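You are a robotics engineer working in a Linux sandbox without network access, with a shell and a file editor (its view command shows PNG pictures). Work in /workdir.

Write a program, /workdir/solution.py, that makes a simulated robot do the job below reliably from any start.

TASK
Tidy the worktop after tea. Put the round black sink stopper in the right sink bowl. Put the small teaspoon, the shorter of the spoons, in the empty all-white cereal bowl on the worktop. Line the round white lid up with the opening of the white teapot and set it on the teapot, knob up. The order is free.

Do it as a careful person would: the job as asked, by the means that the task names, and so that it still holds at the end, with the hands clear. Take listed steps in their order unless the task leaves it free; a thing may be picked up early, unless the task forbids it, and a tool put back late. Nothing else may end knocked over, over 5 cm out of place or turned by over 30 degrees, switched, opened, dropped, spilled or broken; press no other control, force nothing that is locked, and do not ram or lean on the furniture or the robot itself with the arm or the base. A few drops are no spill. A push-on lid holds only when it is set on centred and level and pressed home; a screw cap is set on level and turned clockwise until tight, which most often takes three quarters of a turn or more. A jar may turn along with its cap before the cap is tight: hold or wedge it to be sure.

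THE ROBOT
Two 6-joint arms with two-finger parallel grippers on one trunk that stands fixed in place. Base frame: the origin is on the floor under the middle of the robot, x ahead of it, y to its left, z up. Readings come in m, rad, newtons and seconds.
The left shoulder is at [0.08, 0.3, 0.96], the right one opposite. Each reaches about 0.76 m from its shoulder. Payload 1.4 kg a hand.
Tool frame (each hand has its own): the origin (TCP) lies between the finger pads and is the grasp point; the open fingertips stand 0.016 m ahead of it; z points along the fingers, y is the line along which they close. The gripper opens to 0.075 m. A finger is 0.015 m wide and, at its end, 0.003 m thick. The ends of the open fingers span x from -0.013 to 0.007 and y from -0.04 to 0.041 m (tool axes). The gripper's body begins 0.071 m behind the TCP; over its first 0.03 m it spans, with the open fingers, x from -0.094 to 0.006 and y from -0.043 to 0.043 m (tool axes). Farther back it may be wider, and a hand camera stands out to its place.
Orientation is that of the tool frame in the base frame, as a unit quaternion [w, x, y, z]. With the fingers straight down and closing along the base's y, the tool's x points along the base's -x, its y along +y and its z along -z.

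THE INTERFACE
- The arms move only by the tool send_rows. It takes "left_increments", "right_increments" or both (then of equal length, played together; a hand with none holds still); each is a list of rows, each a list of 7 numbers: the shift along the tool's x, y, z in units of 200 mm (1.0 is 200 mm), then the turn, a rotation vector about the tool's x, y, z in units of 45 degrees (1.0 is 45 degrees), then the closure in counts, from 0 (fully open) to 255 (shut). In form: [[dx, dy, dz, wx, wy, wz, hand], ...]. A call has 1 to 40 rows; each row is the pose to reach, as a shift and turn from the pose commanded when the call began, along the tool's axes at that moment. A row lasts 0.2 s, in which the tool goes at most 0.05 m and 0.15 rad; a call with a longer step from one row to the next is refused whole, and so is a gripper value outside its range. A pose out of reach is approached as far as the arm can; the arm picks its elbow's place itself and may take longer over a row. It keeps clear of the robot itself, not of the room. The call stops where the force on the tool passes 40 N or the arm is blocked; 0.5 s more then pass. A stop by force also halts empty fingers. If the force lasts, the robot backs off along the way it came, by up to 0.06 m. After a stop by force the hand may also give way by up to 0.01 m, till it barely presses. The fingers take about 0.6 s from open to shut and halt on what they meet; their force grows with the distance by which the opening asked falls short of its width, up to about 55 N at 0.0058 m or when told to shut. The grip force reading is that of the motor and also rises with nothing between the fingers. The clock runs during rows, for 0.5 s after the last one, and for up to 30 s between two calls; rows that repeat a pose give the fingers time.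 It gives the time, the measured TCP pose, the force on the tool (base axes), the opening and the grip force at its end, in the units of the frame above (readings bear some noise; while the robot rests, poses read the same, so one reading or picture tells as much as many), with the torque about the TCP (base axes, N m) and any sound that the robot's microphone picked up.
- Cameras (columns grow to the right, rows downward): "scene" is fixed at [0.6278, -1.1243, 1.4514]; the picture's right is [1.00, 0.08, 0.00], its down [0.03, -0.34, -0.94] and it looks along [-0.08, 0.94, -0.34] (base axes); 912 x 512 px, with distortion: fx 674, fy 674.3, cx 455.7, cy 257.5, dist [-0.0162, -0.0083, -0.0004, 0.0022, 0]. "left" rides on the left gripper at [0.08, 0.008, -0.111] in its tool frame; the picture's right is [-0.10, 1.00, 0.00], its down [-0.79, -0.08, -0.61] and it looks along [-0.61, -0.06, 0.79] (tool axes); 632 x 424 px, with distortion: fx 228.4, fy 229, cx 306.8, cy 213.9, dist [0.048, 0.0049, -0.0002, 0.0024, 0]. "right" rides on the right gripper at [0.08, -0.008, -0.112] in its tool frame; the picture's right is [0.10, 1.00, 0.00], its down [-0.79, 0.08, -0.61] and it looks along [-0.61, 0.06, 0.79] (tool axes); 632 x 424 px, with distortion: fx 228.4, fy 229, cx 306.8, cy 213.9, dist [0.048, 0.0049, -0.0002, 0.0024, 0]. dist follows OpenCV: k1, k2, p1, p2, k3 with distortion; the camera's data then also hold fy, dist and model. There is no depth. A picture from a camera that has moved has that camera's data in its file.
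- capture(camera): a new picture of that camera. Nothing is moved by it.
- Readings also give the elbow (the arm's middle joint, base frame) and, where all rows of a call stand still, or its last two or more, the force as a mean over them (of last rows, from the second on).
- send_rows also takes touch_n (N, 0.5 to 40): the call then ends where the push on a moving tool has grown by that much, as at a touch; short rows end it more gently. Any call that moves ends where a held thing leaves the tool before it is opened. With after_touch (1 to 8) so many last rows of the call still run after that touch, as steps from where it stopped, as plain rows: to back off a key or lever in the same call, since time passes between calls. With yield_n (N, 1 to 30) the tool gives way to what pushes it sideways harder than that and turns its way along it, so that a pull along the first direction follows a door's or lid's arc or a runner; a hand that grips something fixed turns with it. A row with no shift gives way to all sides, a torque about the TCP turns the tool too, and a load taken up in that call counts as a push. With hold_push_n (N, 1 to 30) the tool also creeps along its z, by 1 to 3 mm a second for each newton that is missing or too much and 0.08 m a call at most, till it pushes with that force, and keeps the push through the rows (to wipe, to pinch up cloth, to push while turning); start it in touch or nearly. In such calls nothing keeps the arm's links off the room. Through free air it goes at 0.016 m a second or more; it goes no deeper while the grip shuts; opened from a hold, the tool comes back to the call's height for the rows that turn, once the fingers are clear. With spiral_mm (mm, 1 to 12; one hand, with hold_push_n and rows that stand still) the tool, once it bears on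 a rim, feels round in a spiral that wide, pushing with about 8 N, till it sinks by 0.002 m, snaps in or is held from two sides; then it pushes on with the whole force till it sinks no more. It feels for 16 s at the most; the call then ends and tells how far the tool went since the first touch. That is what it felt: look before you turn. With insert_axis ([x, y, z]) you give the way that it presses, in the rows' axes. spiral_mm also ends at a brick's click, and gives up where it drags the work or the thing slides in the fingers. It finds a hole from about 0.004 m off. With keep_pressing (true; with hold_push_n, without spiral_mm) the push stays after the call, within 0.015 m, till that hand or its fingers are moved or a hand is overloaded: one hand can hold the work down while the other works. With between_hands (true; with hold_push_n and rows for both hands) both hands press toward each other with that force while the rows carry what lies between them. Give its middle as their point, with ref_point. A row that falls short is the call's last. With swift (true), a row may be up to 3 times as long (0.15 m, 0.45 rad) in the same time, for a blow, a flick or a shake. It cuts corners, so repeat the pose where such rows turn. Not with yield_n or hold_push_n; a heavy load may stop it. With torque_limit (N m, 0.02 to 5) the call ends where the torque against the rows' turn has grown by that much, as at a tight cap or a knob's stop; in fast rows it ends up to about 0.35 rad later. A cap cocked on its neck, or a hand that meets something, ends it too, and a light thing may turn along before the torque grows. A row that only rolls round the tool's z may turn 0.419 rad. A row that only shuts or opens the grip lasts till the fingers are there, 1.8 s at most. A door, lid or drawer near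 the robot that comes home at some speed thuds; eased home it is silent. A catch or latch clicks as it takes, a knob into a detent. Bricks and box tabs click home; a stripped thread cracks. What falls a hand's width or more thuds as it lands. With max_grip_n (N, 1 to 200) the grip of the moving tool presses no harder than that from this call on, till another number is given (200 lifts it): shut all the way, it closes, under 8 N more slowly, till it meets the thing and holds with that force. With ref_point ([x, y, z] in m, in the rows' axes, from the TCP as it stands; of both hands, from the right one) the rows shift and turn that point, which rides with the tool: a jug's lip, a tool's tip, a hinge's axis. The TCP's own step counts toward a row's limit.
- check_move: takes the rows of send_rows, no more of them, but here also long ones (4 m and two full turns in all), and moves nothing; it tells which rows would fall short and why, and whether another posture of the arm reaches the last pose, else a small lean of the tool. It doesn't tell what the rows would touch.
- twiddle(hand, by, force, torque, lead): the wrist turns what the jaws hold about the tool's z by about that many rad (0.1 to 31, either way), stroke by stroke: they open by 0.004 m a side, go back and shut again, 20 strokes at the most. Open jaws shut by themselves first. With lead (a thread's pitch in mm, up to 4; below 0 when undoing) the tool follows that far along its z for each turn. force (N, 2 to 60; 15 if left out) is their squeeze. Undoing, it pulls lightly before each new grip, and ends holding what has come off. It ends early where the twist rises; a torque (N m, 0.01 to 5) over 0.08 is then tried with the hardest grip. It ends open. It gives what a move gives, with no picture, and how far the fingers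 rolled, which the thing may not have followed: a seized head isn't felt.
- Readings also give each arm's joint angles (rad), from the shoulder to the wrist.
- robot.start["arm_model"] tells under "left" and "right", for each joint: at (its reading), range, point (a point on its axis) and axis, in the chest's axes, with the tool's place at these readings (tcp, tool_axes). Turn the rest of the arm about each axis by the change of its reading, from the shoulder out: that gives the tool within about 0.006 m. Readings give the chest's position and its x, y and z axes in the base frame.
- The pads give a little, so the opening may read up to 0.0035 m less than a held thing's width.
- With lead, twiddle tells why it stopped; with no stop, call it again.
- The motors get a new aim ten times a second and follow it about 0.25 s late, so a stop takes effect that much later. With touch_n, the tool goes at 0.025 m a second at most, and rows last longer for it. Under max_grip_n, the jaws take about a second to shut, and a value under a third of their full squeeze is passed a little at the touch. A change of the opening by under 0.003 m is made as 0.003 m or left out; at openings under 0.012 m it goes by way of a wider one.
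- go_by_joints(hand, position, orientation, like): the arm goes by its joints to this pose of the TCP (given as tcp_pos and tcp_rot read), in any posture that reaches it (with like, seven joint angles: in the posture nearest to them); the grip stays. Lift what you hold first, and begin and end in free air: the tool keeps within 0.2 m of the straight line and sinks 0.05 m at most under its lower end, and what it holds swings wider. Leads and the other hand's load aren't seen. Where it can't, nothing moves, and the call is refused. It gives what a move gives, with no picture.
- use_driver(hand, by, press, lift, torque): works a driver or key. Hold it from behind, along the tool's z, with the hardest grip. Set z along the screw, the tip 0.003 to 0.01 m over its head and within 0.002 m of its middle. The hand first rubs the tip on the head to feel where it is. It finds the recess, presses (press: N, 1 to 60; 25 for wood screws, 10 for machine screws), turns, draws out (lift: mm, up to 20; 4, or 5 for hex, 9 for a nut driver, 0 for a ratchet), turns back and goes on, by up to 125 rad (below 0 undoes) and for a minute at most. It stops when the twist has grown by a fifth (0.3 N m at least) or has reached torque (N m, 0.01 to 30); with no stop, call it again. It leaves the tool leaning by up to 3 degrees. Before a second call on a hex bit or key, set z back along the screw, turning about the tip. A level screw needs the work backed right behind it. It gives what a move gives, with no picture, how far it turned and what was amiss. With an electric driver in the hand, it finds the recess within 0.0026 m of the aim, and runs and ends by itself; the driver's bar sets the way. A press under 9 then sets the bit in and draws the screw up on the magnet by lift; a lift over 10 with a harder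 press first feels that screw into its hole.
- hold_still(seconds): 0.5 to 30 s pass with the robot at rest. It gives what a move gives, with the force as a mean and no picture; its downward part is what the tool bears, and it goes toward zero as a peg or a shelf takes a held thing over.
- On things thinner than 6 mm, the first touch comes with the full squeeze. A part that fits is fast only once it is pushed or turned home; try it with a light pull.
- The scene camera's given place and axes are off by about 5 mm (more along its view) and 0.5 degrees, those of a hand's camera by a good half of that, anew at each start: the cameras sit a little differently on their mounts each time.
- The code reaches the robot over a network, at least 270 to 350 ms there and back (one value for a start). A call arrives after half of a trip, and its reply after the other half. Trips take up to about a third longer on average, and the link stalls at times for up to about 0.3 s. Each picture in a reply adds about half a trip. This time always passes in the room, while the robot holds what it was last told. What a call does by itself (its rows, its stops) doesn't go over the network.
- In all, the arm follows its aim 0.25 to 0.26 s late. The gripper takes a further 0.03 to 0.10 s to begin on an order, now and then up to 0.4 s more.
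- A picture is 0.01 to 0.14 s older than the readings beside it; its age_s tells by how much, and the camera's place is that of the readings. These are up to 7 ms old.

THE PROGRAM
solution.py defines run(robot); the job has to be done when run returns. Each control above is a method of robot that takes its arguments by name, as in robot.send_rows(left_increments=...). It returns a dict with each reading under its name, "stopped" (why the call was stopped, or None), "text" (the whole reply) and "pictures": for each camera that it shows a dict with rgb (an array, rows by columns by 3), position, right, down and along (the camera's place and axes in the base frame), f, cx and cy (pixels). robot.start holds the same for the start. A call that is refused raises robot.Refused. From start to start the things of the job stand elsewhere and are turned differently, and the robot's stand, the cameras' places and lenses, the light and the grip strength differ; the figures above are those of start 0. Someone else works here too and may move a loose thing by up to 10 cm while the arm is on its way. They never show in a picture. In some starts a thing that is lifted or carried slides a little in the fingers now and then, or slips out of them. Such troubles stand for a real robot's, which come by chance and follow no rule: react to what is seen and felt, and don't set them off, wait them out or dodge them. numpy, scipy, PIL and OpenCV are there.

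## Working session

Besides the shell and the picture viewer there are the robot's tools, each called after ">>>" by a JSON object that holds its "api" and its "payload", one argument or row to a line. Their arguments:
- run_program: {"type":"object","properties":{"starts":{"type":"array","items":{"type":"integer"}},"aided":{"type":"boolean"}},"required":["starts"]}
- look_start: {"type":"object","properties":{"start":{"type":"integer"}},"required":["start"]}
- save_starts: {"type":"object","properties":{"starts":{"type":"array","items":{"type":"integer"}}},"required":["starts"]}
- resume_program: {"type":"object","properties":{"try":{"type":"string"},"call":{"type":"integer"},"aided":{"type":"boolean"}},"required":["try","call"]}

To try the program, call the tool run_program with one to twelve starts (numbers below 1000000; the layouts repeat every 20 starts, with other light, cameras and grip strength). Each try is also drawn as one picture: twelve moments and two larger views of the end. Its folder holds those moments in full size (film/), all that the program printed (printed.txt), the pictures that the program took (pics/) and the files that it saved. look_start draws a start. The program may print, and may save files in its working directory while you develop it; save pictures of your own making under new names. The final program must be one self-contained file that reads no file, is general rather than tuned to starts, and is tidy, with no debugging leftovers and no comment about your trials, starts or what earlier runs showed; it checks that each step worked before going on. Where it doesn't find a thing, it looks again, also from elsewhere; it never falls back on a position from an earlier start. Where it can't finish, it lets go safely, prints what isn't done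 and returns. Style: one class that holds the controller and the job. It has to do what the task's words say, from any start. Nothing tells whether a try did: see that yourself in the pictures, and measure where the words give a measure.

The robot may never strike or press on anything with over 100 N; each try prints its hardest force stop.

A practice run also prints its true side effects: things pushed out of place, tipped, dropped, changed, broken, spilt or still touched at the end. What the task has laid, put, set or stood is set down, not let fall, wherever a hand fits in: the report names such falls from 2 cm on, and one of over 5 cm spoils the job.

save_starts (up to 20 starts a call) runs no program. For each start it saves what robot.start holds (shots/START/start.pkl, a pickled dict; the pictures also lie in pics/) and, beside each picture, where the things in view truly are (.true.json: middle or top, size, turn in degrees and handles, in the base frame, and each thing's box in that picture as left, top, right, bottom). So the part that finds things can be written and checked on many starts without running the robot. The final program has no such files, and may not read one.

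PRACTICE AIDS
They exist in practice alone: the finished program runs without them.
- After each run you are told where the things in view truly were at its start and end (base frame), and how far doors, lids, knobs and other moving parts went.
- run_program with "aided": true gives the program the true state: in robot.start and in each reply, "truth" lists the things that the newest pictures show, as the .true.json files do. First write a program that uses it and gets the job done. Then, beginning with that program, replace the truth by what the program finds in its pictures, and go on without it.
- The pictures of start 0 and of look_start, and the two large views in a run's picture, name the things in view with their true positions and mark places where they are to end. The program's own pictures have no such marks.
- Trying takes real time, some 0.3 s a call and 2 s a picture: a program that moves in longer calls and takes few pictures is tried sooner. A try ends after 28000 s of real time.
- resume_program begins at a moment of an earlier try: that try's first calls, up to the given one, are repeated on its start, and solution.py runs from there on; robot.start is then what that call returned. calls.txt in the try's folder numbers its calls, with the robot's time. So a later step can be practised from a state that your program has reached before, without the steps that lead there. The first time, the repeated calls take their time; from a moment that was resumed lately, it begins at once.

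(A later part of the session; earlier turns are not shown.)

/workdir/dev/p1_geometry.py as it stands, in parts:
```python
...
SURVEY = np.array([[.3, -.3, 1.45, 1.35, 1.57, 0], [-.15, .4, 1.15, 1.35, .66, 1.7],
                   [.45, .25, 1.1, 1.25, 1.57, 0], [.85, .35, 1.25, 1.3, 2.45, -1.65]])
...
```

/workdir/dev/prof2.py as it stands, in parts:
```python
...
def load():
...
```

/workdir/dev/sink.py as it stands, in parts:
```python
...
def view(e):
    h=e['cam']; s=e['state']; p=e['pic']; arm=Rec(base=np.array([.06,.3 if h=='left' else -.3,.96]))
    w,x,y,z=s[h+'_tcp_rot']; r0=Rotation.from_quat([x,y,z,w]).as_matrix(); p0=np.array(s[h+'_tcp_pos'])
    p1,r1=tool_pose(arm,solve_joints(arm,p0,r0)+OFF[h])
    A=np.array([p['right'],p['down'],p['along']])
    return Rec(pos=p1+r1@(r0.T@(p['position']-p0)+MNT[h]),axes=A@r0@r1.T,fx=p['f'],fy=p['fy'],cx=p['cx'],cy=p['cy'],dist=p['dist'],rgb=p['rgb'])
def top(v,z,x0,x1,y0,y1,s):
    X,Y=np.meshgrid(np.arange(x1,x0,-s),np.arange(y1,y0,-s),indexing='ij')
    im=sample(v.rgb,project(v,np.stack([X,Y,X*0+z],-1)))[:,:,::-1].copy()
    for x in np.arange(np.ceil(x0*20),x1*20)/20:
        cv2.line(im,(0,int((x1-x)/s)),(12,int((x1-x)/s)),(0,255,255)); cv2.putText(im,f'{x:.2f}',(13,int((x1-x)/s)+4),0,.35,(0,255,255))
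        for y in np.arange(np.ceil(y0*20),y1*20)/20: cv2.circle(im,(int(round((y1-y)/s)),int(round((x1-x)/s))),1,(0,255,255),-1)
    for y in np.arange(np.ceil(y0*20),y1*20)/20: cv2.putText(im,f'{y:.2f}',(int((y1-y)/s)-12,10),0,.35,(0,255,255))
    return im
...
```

View /workdir/dev/m.png

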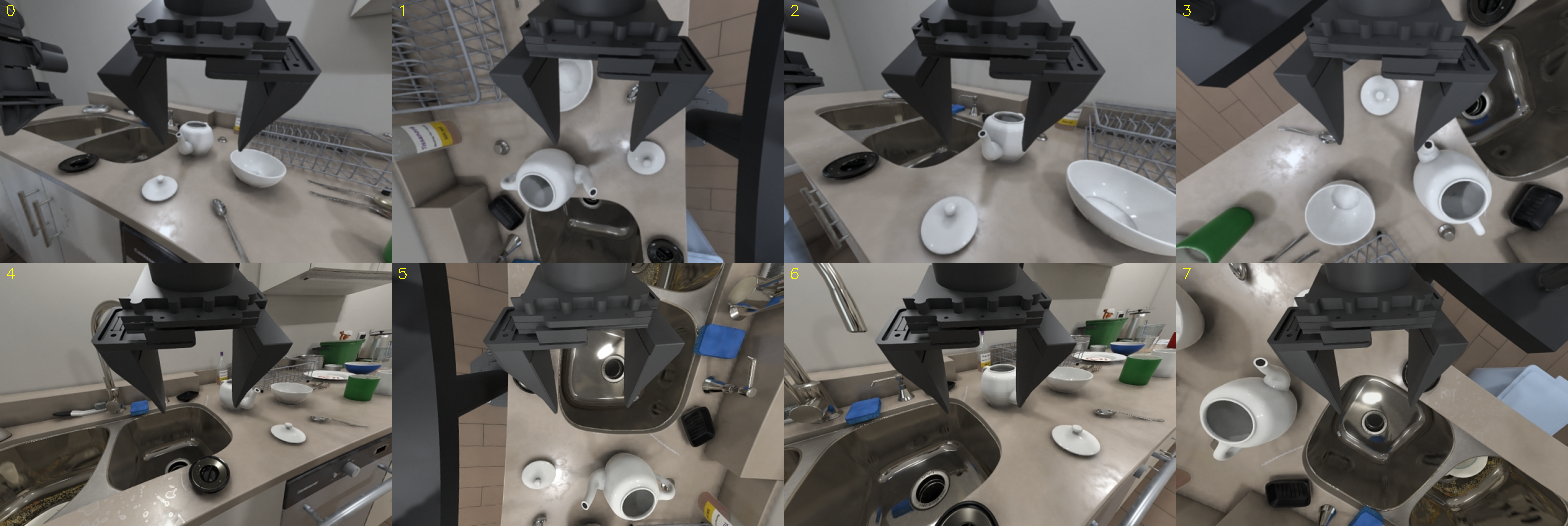

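>>> {"api": "run_program", "payload": {
  "starts": [0,3,6,9,12,16,17,19],
  "aided": true
}}

```text
start 0: the program ran to its end; ended at 52 s after 20 calls; force stops 0; side effects: none; picture: runs/010_start0/film.png
truly, at the start (base frame, m): sink stopper middle [0.427, 0.199, 0.918], turned 68.0 degrees; teaspoon middle [0.532, -0.207, 0.917], turned -73.0 degrees; cereal bowl middle [0.7, -0.18, 0.944], turned -90.0 degrees; teapot lid middle [0.436, -0.019, 0.93], turned -46.0 degrees; teapot middle [0.696, -0.01, 0.969], turned 0.0 degrees; dishwasher program dial middle [0.39, -0.221, 0.777], turned to 0.0 degrees (shut 0.0, open 240.0); dishwasher power button middle [0.399, -0.163, 0.771], slid to -0.0 (shut 0.0, open 0.002); dishwasher start button middle [0.399, -0.499, 0.771], slid to -0.0 (shut 0.0, open 0.002); dirty mug middle [0.53, -0.518, 0.957], turned -90.0 degrees; right sink cupboard door middle [0.411, 0.219, 0.495], turned to 0.0 degrees (shut 0.0, open 100.0); dirty mug middle [0.51, -0.668, 0.957], turned -90.0 degrees; dirty fork middle [0.672, -0.49, 0.921], turned -86.0 degrees; dishwasher door middle [0.436, -0.261, 0.467], turned to -0.0 degrees (shut 0.0, open 88.0)
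truly, at the end (base frame, m): sink stopper middle [0.427, 0.199, 0.918], turned 68.0 degrees; right sink bowl top [0.675, 0.277, 0.686], turned -90.0 degrees; teaspoon middle [0.532, -0.207, 0.917], turned -73.0 degrees; cereal bowl middle [0.7, -0.18, 0.944], turned -90.0 degrees; teapot lid middle [0.436, -0.019, 0.93], turned -46.0 degrees; teapot middle [0.696, -0.01, 0.969], turned 0.0 degrees; dirty mug middle [0.53, -0.518, 0.957], turned -90.0 degrees; dishwasher start button middle [0.399, -0.499, 0.771], slid to -0.0 (shut 0.0, open 0.002); dishwasher program dial middle [0.39, -0.221, 0.777], turned to 0.0 degrees (shut 0.0, open 240.0); dishwasher power button middle [0.399, -0.163, 0.771], slid to -0.0 (shut 0.0, open 0.002); dirty mug middle [0.51, -0.668, 0.957], turned -90.0 degrees
truly, parts that move: dishwasher program dial turns from 0 (shut) to 240 (open) degrees: 0 at the start, 0 to 0 on the way, 0 at the end; dishwasher power button slides from 0 (shut) to 2 (open) mm: -0 at the start, -0 to -0 on the way, -0 at the end; dishwasher start button slides from 0 (shut) to 2 (open) mm: -0 at the start, -0 to -0 on the way, -0 at the end; right sink cupboard door turns from 0 (shut) to 100 (open) degrees: 0 at the start, 0 to 0 on the way, 0 at the end; dishwasher door turns from 0 (shut) to 88 (open) degrees: -0 at the start, -0 to -0 on the way, -0 at the end; tap spout turns from -50 (shut) to 50 (open) degrees: 50 at the start, 50 to 50 on the way, 50 at the end

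start 3: the program ran to its end; ended at 48 s after 18 calls; force stops 0; side effects: none; picture: runs/010_start3/film.png
truly, at the start (base frame, m): sink stopper middle [0.367, 0.234, 0.918], turned 175.0 degrees; teaspoon middle [0.428, -0.215, 0.917], turned -113.0 degrees; cereal bowl middle [0.586, -0.308, 0.944], turned -143.0 degrees; teapot lid middle [0.408, 0.067, 0.93], turned -133.0 degrees; teapot middle [0.709, -0.071, 0.969], turned -2.0 degrees; dirty mug middle [0.48, -0.568, 0.957], turned -90.0 degrees; dishwasher start button middle [0.349, -0.549, 0.771], slid to -0.0 (shut 0.0, open 0.002); dishwasher program dial middle [0.34, -0.271, 0.777], turned to 0.0 degrees (shut 0.0, open 240.0); dirty mug middle [0.46, -0.718, 0.957], turned -90.0 degrees; dishwasher power button middle [0.349, -0.213, 0.771], slid to -0.0 (shut 0.0, open 0.002); dirty fork middle [0.622, -0.54, 0.921], turned -86.0 degrees
truly, at the end (base frame, m): sink stopper middle [0.367, 0.234, 0.918], turned 175.0 degrees; right sink bowl top [0.625, 0.227, 0.686], turned -90.0 degrees; teaspoon middle [0.428, -0.215, 0.917], turned -113.0 degrees; cereal bowl middle [0.586, -0.308, 0.944], turned -143.0 degrees; teapot lid middle [0.408, 0.067, 0.93], turned -133.0 degrees; teapot middle [0.709, -0.071, 0.969], turned -2.0 degrees; dirty mug middle [0.48, -0.568, 0.957], turned -90.0 degrees; dishwasher program dial middle [0.34, -0.271, 0.777], turned to 0.0 degrees (shut 0.0, open 240.0); dishwasher power button middle [0.349, -0.213, 0.771], slid to -0.0 (shut 0.0, open 0.002); dishwasher start button middle [0.349, -0.549, 0.771], slid to -0.0 (shut 0.0, open 0.002); dirty mug middle [0.46, -0.718, 0.957], turned -90.0 degrees; dirty fork middle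 [0.622, -0.54, 0.921], turned -86.0 degrees
truly, parts that move: dishwasher start button slides from 0 (shut) to 2 (open) mm: -0 at the start, -0 to -0 on the way, -0 at the end; dishwasher program dial turns from 0 (shut) to 240 (open) degrees: 0 at the start, 0 to 0 on the way, 0 at the end; dishwasher power button slides from 0 (shut) to 2 (open) mm: -0 at the start, -0 to -0 on the way, -0 at the end; disposer button slides from 0 (shut) to 6 (open) mm: -0 at the start, -0 to -0 on the way, -0 at the end; tap spout turns from -50 (shut) to 50 (open) degrees: 50 at the start, 50 to 50 on the way, 50 at the end; tap lever turns from 0 (shut) to 30 (open) degrees: 0 at the start, 0 to 0 on the way, 0 at the end; soap pump slides from 0 (shut) to 14 (open) mm: -0 at the start, -0 to -0 on the way, -0 at the end; soap pump collar turns from 0 (shut) to 70 (open) degrees: 0 at the start, 0 to 0 on the way, 0 at the end

start 6: the program ran to its end; ended at 52 s after 20 calls; force stops 0; side effects: none; picture: runs/010_start6/film.png
truly, at the start (base frame, m): sink stopper middle [0.479, 0.287, 0.918], turned 57.0 degrees; teaspoon middle [0.472, -0.263, 0.917], turned -74.0 degrees; cereal bowl middle [0.689, -0.246, 0.944], turned 85.0 degrees; teapot lid middle [0.526, 0.014, 0.93], turned 163.0 degrees; teapot middle [0.739, -0.027, 0.969], turned -12.0 degrees; dishwasher program dial middle [0.44, -0.271, 0.777], turned to 0.0 degrees (shut 0.0, open 240.0); dishwasher power button middle [0.449, -0.213, 0.771], slid to -0.0 (shut 0.0, open 0.002); dishwasher start button middle [0.449, -0.549, 0.771], slid to -0.0 (shut 0.0, open 0.002); dirty mug middle [0.58, -0.568, 0.957], turned -90.0 degrees; right sink cupboard door middle [0.461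, 0.169, 0.495], turned to 0.0 degrees (shut 0.0, open 100.0)
truly, at the end (base frame, m): sink stopper middle [0.479, 0.287, 0.918], turned 57.0 degrees; right sink bowl top [0.725, 0.227, 0.686], turned -90.0 degrees; teaspoon middle [0.472, -0.263, 0.917], turned -74.0 degrees; cereal bowl middle [0.689, -0.246, 0.944], turned 85.0 degrees; teapot lid middle [0.526, 0.014, 0.93], turned 163.0 degrees; teapot middle [0.739, -0.027, 0.969], turned -12.0 degrees; dishwasher program dial middle [0.44, -0.271, 0.777], turned to 0.0 degrees (shut 0.0, open 240.0); dishwasher power button middle [0.449, -0.213, 0.771], slid to -0.0 (shut 0.0, open 0.002); dirty mug middle [0.58, -0.568, 0.957], turned -90.0 degrees; dishwasher start button middle [0.449, -0.549, 0.771], slid to -0.0 (shut 0.0, open 0.002)
truly, parts that move: dishwasher program dial turns from 0 (shut) to 240 (open) degrees: 0 at the start, 0 to 0 on the way, 0 at the end; dishwasher power button slides from 0 (shut) to 2 (open) mm: -0 at the start, -0 to -0 on the way, -0 at the end; dishwasher start button slides from 0 (shut) to 2 (open) mm: -0 at the start, -0 to -0 on the way, -0 at the end; right sink cupboard door turns from 0 (shut) to 100 (open) degrees: 0 at the start, 0 to 0 on the way, 0 at the end

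start 9: the program ran to its end; ended at 48 s after 18 calls; force stops 0; side effects: none; picture: runs/010_start9/film.png
truly, at the start (base frame, m): sink stopper middle [0.368, 0.083, 0.918], turned -172.0 degrees; teaspoon middle [0.393, -0.267, 0.917], turned -166.0 degrees; cereal bowl middle [0.585, -0.313, 0.944], turned -59.0 degrees; teapot lid middle [0.368, -0.164, 0.93], turned 89.0 degrees; teapot middle [0.642, -0.069, 0.969], turned -5.0 degrees; dirty mug middle [0.48, -0.618, 0.957], turned -90.0 degrees; dishwasher program dial middle [0.34, -0.321, 0.777], turned to 0.0 degrees (shut 0.0, open 240.0); dishwasher start button middle [0.349, -0.599, 0.771], slid to -0.0 (shut 0.0, open 0.002); dishwasher power button middle [0.349, -0.263, 0.771], slid to -0.0 (shut 0.0, open 0.002); dirty mug middle [0.46, -0.768, 0.957], turned -90.0 degrees; dirty fork middle [0.622, -0.59, 0.921], turned -86.0 degrees; white bowl middle [0.537, 0.515, 0.723], turned -90.0 degrees
truly, at the end (base frame, m): sink stopper middle [0.368, 0.083, 0.918], turned -172.0 degrees; right sink bowl top [0.625, 0.177, 0.686], turned -90.0 degrees; teaspoon middle [0.393, -0.267, 0.917], turned -166.0 degrees; cereal bowl middle [0.585, -0.313, 0.944], turned -59.0 degrees; teapot lid middle [0.368, -0.164, 0.93], turned 89.0 degrees; teapot middle [0.642, -0.069, 0.969], turned -5.0 degrees; dishwasher program dial middle [0.34, -0.321, 0.777], turned to 0.0 degrees (shut 0.0, open 240.0); dishwasher power button middle [0.349, -0.263, 0.771], slid to -0.0 (shut 0.0, open 0.002); dirty mug middle [0.48, -0.618, 0.957], turned -90.0 degrees; dishwasher start button middle [0.349, -0.599, 0.771], slid to -0.0 (shut 0.0, open 0.002); dirty mug middle [0.46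, -0.768, 0.957], turned -90.0 degrees
truly, parts that move: dishwasher program dial turns from 0 (shut) to 240 (open) degrees: 0 at the start, 0 to 0 on the way, 0 at the end; dishwasher start button slides from 0 (shut) to 2 (open) mm: -0 at the start, -0 to -0 on the way, -0 at the end; dishwasher power button slides from 0 (shut) to 2 (open) mm: -0 at the start, -0 to -0 on the way, -0 at the end; disposer button slides from 0 (shut) to 6 (open) mm: -0 at the start, -0 to -0 on the way, -0 at the end; tap spout turns from -50 (shut) to 50 (open) degrees: 50 at the start, 50 to 50 on the way, 50 at the end; tap lever turns from 0 (shut) to 30 (open) degrees: 0 at the start, 0 to 0 on the way, 0 at the end; soap pump slides from 0 (shut) to 14 (open) mm: -0 at the start, -0 to -0 on the way, -0 at the end; tap heat knob turns from 0 (shut) to 60 (open) degrees: 0 at the start, 0 to 0 on the way, 0 at the end

start 12: the program ran to its end; ended at 49 s after 18 calls; force stops 0; side effects: none; picture: runs/010_start12/film.png
truly, at the start (base frame, m): sink stopper middle [0.394, 0.309, 0.918], turned 5.0 degrees; right sink bowl top [0.625, 0.327, 0.686], turned -90.0 degrees; teaspoon middle [0.365, -0.156, 0.917], turned -121.0 degrees; cereal bowl middle [0.602, -0.216, 0.944], turned -171.0 degrees; teapot lid middle [0.403, 0.096, 0.93], turned 45.0 degrees; teapot middle [0.646, 0.04, 0.969], turned 0.0 degrees; dirty mug middle [0.48, -0.468, 0.957], turned -90.0 degrees; dirty mug middle [0.46, -0.618, 0.957], turned -90.0 degrees; dishwasher start button middle [0.349, -0.449, 0.771], slid to -0.0 (shut 0.0, open 0.002); dishwasher program dial middle [0.34, -0.171, 0.777], turned to 0.0 degrees (shut 0.0, open 240.0); dirty fork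 middle [0.622, -0.44, 0.921], turned -86.0 degrees; dirty spoon middle [0.668, -0.445, 0.919], turned -95.0 degrees; dishwasher power button middle [0.349, -0.113, 0.771], slid to -0.0 (shut 0.0, open 0.002)
truly, at the end (base frame, m): sink stopper middle [0.394, 0.309, 0.918], turned 5.0 degrees; right sink bowl top [0.625, 0.327, 0.686], turned -90.0 degrees; teaspoon middle [0.365, -0.156, 0.917], turned -121.0 degrees; cereal bowl middle [0.602, -0.216, 0.944], turned -171.0 degrees; teapot lid middle [0.403, 0.096, 0.93], turned 45.0 degrees; teapot middle [0.646, 0.04, 0.969], turned 0.0 degrees; dirty mug middle [0.48, -0.468, 0.957], turned -90.0 degrees; dishwasher start button middle [0.349, -0.449, 0.771], slid to -0.0 (shut 0.0, open 0.002); dirty mug middle [0.46, -0.618, 0.957], turned -90.0 degrees; dishwasher program dial middle [0.34, -0.171, 0.777], turned to 0.0 degrees (shut 0.0, open 240.0); dishwasher power button middle [0.349, -0.113, 0.771], slid to -0.0 (shut 0.0, open 0.002); dirty fork middle [0.622, -0.44, 0.921], turned -86.0 degrees; dirty spoon middle [0.668, -0.445, 0.919], turned -95.0 degrees
truly, parts that move: dishwasher start button slides from 0 (shut) to 2 (open) mm: -0 at the start, -0 to -0 on the way, -0 at the end; dishwasher program dial turns from 0 (shut) to 240 (open) degrees: 0 at the start, 0 to 0 on the way, 0 at the end; dishwasher power button slides from 0 (shut) to 2 (open) mm: -0 at the start, -0 to -0 on the way, -0 at the end; disposer button slides from 0 (shut) to 6 (open) mm: -0 at the start, -0 to -0 on the way, -0 at the end; tap spout turns from -50 (shut) to 50 (open) degrees: 50 at the start, 50 to 50 on the way, 50 at the end; soap pump slides from 0 (shut) to 14 (open) mm: -0 at the start, -0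 to -0 on the way, -0 at the end; soap pump collar turns from 0 (shut) to 70 (open) degrees: 0 at the start, 0 to 0 on the way, 0 at the end

start 16: the program ran to its end; ended at 50 s after 18 calls; force stops 0; side effects: none; picture: runs/010_start16/film.png
truly, at the start (base frame, m): sink stopper middle [0.402, 0.206, 0.918], turned 6.0 degrees; teaspoon middle [0.401, -0.193, 0.917], turned -101.0 degrees; cereal bowl middle [0.571, -0.219, 0.944], turned 8.0 degrees; teapot lid middle [0.444, 0.018, 0.93], turned 162.0 degrees; teapot middle [0.644, -0.01, 0.969], turned 175.0 degrees; dirty mug middle [0.48, -0.518, 0.957], turned -90.0 degrees; dishwasher start button middle [0.349, -0.499, 0.771], slid to -0.0 (shut 0.0, open 0.002); dirty mug middle [0.46, -0.668, 0.957], turned -90.0 degrees; dishwasher program dial middle [0.34, -0.221, 0.777], turned to 0.0 degrees (shut 0.0, open 240.0); dishwasher power button middle [0.349, -0.163, 0.771], slid to -0.0 (shut 0.0, open 0.002)
truly, at the end (base frame, m): sink stopper middle [0.402, 0.206, 0.918], turned 6.0 degrees; right sink bowl top [0.625, 0.277, 0.686], turned -90.0 degrees; teaspoon middle [0.401, -0.193, 0.917], turned -101.0 degrees; cereal bowl middle [0.571, -0.219, 0.944], turned 8.0 degrees; teapot lid middle [0.444, 0.018, 0.93], turned 162.0 degrees; teapot middle [0.644, -0.01, 0.969], turned 175.0 degrees; dirty mug middle [0.48, -0.518, 0.957], turned -90.0 degrees; dishwasher start button middle [0.349, -0.499, 0.771], slid to -0.0 (shut 0.0, open 0.002); dishwasher program dial middle [0.34, -0.221, 0.777], turned to 0.0 degrees (shut 0.0, open 240.0); dirty mug middle [0.46, -0.668, 0.957], turned -90.0 degrees; dishwasher power button middle [0.349, -0.163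, 0.771], slid to -0.0 (shut 0.0, open 0.002); dirty fork middle [0.622, -0.49, 0.921], turned -86.0 degrees
truly, parts that move: dishwasher start button slides from 0 (shut) to 2 (open) mm: -0 at the start, -0 to -0 on the way, -0 at the end; dishwasher program dial turns from 0 (shut) to 240 (open) degrees: 0 at the start, 0 to 0 on the way, 0 at the end; dishwasher power button slides from 0 (shut) to 2 (open) mm: -0 at the start, -0 to -0 on the way, -0 at the end; disposer button slides from 0 (shut) to 6 (open) mm: -0 at the start, -0 to -0 on the way, -0 at the end; tap spout turns from -50 (shut) to 50 (open) degrees: 50 at the start, 50 to 50 on the way, 50 at the end; soap pump slides from 0 (shut) to 14 (open) mm: -0 at the start, -0 to -0 on the way, -0 at the end; soap pump collar turns from 0 (shut) to 70 (open) degrees: 0 at the start, 0 to 0 on the way, 0 at the end; tap lever turns from 0 (shut) to 30 (open) degrees: 0 at the start, 0 to 0 on the way, 0 at the end

start 17: the program ran to its end; ended at 50 s after 20 calls; force stops 0; side effects: none; picture: runs/010_start17/film.png
truly, at the start (base frame, m): sink stopper middle [0.493, 0.148, 0.918], turned -4.0 degrees; teaspoon middle [0.524, -0.227, 0.917], turned 89.0 degrees; cereal bowl middle [0.679, -0.255, 0.944], turned 79.0 degrees; teapot lid middle [0.464, -0.042, 0.93], turned -176.0 degrees; teapot middle [0.696, -0.044, 0.969], turned 158.0 degrees; dishwasher program dial middle [0.44, -0.271, 0.777], turned to 0.0 degrees (shut 0.0, open 240.0); dishwasher power button middle [0.449, -0.213, 0.771], slid to -0.0 (shut 0.0, open 0.002); dishwasher start button middle [0.449, -0.549, 0.771], slid to -0.0 (shut 0.0, open 0.002); dirty mug middle [0.58, -0.568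, 0.957], turned -90.0 degrees; right sink cupboard door middle [0.461, 0.169, 0.495], turned to 0.0 degrees (shut 0.0, open 100.0)
truly, at the end (base frame, m): sink stopper middle [0.493, 0.148, 0.918], turned -4.0 degrees; right sink bowl top [0.725, 0.227, 0.686], turned -90.0 degrees; teaspoon middle [0.524, -0.227, 0.917], turned 89.0 degrees; cereal bowl middle [0.679, -0.255, 0.944], turned 79.0 degrees; teapot lid middle [0.464, -0.042, 0.93], turned -176.0 degrees; teapot middle [0.696, -0.044, 0.969], turned 158.0 degrees; dishwasher program dial middle [0.44, -0.271, 0.777], turned to 0.0 degrees (shut 0.0, open 240.0); dishwasher power button middle [0.449, -0.213, 0.771], slid to -0.0 (shut 0.0, open 0.002); dirty mug middle [0.58, -0.568, 0.957], turned -90.0 degrees; dishwasher start button middle [0.449, -0.549, 0.771], slid to -0.0 (shut 0.0, open 0.002)
truly, parts that move: dishwasher program dial turns from 0 (shut) to 240 (open) degrees: 0 at the start, 0 to 0 on the way, 0 at the end; dishwasher power button slides from 0 (shut) to 2 (open) mm: -0 at the start, -0 to -0 on the way, -0 at the end; dishwasher start button slides from 0 (shut) to 2 (open) mm: -0 at the start, -0 to -0 on the way, -0 at the end; right sink cupboard door turns from 0 (shut) to 100 (open) degrees: 0 at the start, 0 to 0 on the way, 0 at the end

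start 19: the program ran to its end; ended at 53 s after 20 calls; force stops 0; side effects: none; picture: runs/010_start19/film.png
truly, at the start (base frame, m): sink stopper middle [0.436, 0.284, 0.918], turned -36.0 degrees; teaspoon middle [0.506, -0.172, 0.917], turned 172.0 degrees; cereal bowl middle [0.7, -0.18, 0.944], turned -90.0 degrees; teapot lid middle [0.451, 0.085, 0.93], turned 111.0 degrees; teapot middle [0.701, 0.033, 0.969], turned 178.0 degrees; dishwasher program dial middle [0.39, -0.221, 0.777], turned to 0.0 degrees (shut 0.0, open 240.0); dishwasher power button middle [0.399, -0.163, 0.771], slid to -0.0 (shut 0.0, open 0.002); dishwasher start button middle [0.399, -0.499, 0.771], slid to -0.0 (shut 0.0, open 0.002); dirty mug middle [0.53, -0.518, 0.957], turned -90.0 degrees; left sink cupboard door middle [0.411, 0.573, 0.495], turned to 0.0 degrees (shut 0.0, open 88.0); dirty mug middle [0.51, -0.668, 0.957], turned -90.0 degrees; dirty fork middle [0.672, -0.49, 0.921], turned -86.0 degrees; dishwasher door middle [0.436, -0.261, 0.467], turned to -0.0 degrees (shut 0.0, open 88.0)
truly, at the end (base frame, m): sink stopper middle [0.436, 0.284, 0.918], turned -36.0 degrees; right sink bowl top [0.675, 0.277, 0.686], turned -90.0 degrees; teaspoon middle [0.506, -0.172, 0.917], turned 172.0 degrees; cereal bowl middle [0.7, -0.18, 0.944], turned -90.0 degrees; teapot lid middle [0.451, 0.085, 0.93], turned 111.0 degrees; teapot middle [0.701, 0.033, 0.969], turned 178.0 degrees; dirty mug middle [0.53, -0.518, 0.957], turned -90.0 degrees; dishwasher program dial middle [0.39, -0.221, 0.777], turned to 0.0 degrees (shut 0.0, open 240.0); dishwasher start button middle [0.399, -0.499, 0.771], slid to -0.0 (shut 0.0, open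 0.002); dishwasher power button middle [0.399, -0.163, 0.771], slid to -0.0 (shut 0.0, open 0.002); dirty mug middle [0.51, -0.668, 0.957], turned -90.0 degrees
truly, parts that move: dishwasher program dial turns from 0 (shut) to 240 (open) degrees: 0 at the start, 0 to 0 on the way, 0 at the end; dishwasher power button slides from 0 (shut) to 2 (open) mm: -0 at the start, -0 to -0 on the way, -0 at the end; dishwasher start button slides from 0 (shut) to 2 (open) mm: -0 at the start, -0 to -0 on the way, -0 at the end; left sink cupboard door turns from 0 (shut) to 88 (open) degrees: 0 at the start, 0 to 0 on the way, 0 at the end; dishwasher door turns from 0 (shut) to 88 (open) degrees: -0 at the start, -0 to -0 on the way, -0 at the end; tap spout turns from -50 (shut) to 50 (open) degrees: 50 at the start, 50 to 50 on the way, 50 at the end
```

```bash
cd /workdir
python3 - <<'E'
import pickle,glob,cv2,numpy as np
ims=[]
for r in ['010_start0','010_start3','010_start6','010_start9','010_start12','010_start16','010_start17','010_start19']:
    L=pickle.load(open(f'runs/{r}/log.pkl','rb'))
    for i in(3,6): 
        im=cv2.resize(L[i]['pic']['rgb'][::-1,::-1,::-1].copy(),None,fx=.62,fy=.62,interpolation=cv2.INTER_AREA); cv2.putText(im,r[4:],(3,12),0,.45,(0,255,255)); ims.append(im)
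cv2.imwrite('dev/m.png',np.vstack([np.hstack(ims[i:i+4]) for i in range(0,16,4)]))
E
```

```text
(no output)
```

View /workdir/dev/m.png

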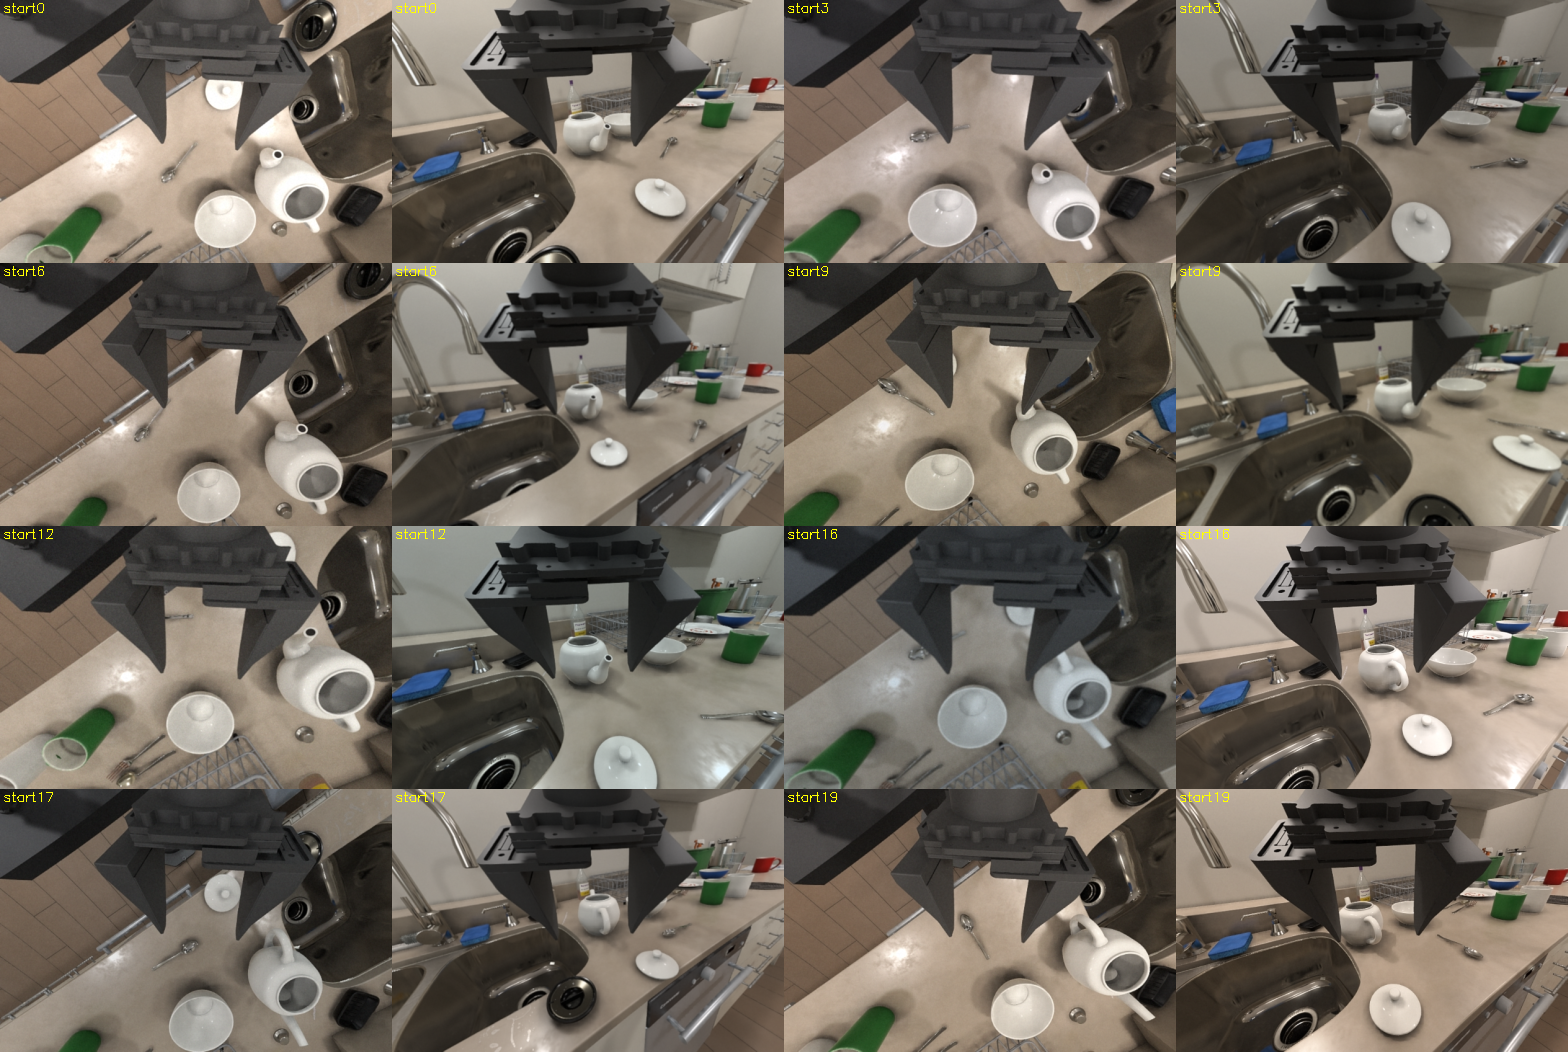

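```bash
cd /workdir; python3 - <<'E'
import sys; sys.path.insert(0,'dev')
from sink import *
L=pickle.load(open('runs/010_start0/log.pkl','rb'))
cv2.imwrite('dev/m.png',np.hstack([top(view(L[i]),.91,.44,.90,.05,.52,.00075) for i in (5,7)]))
E
```

```text
(no output)
```

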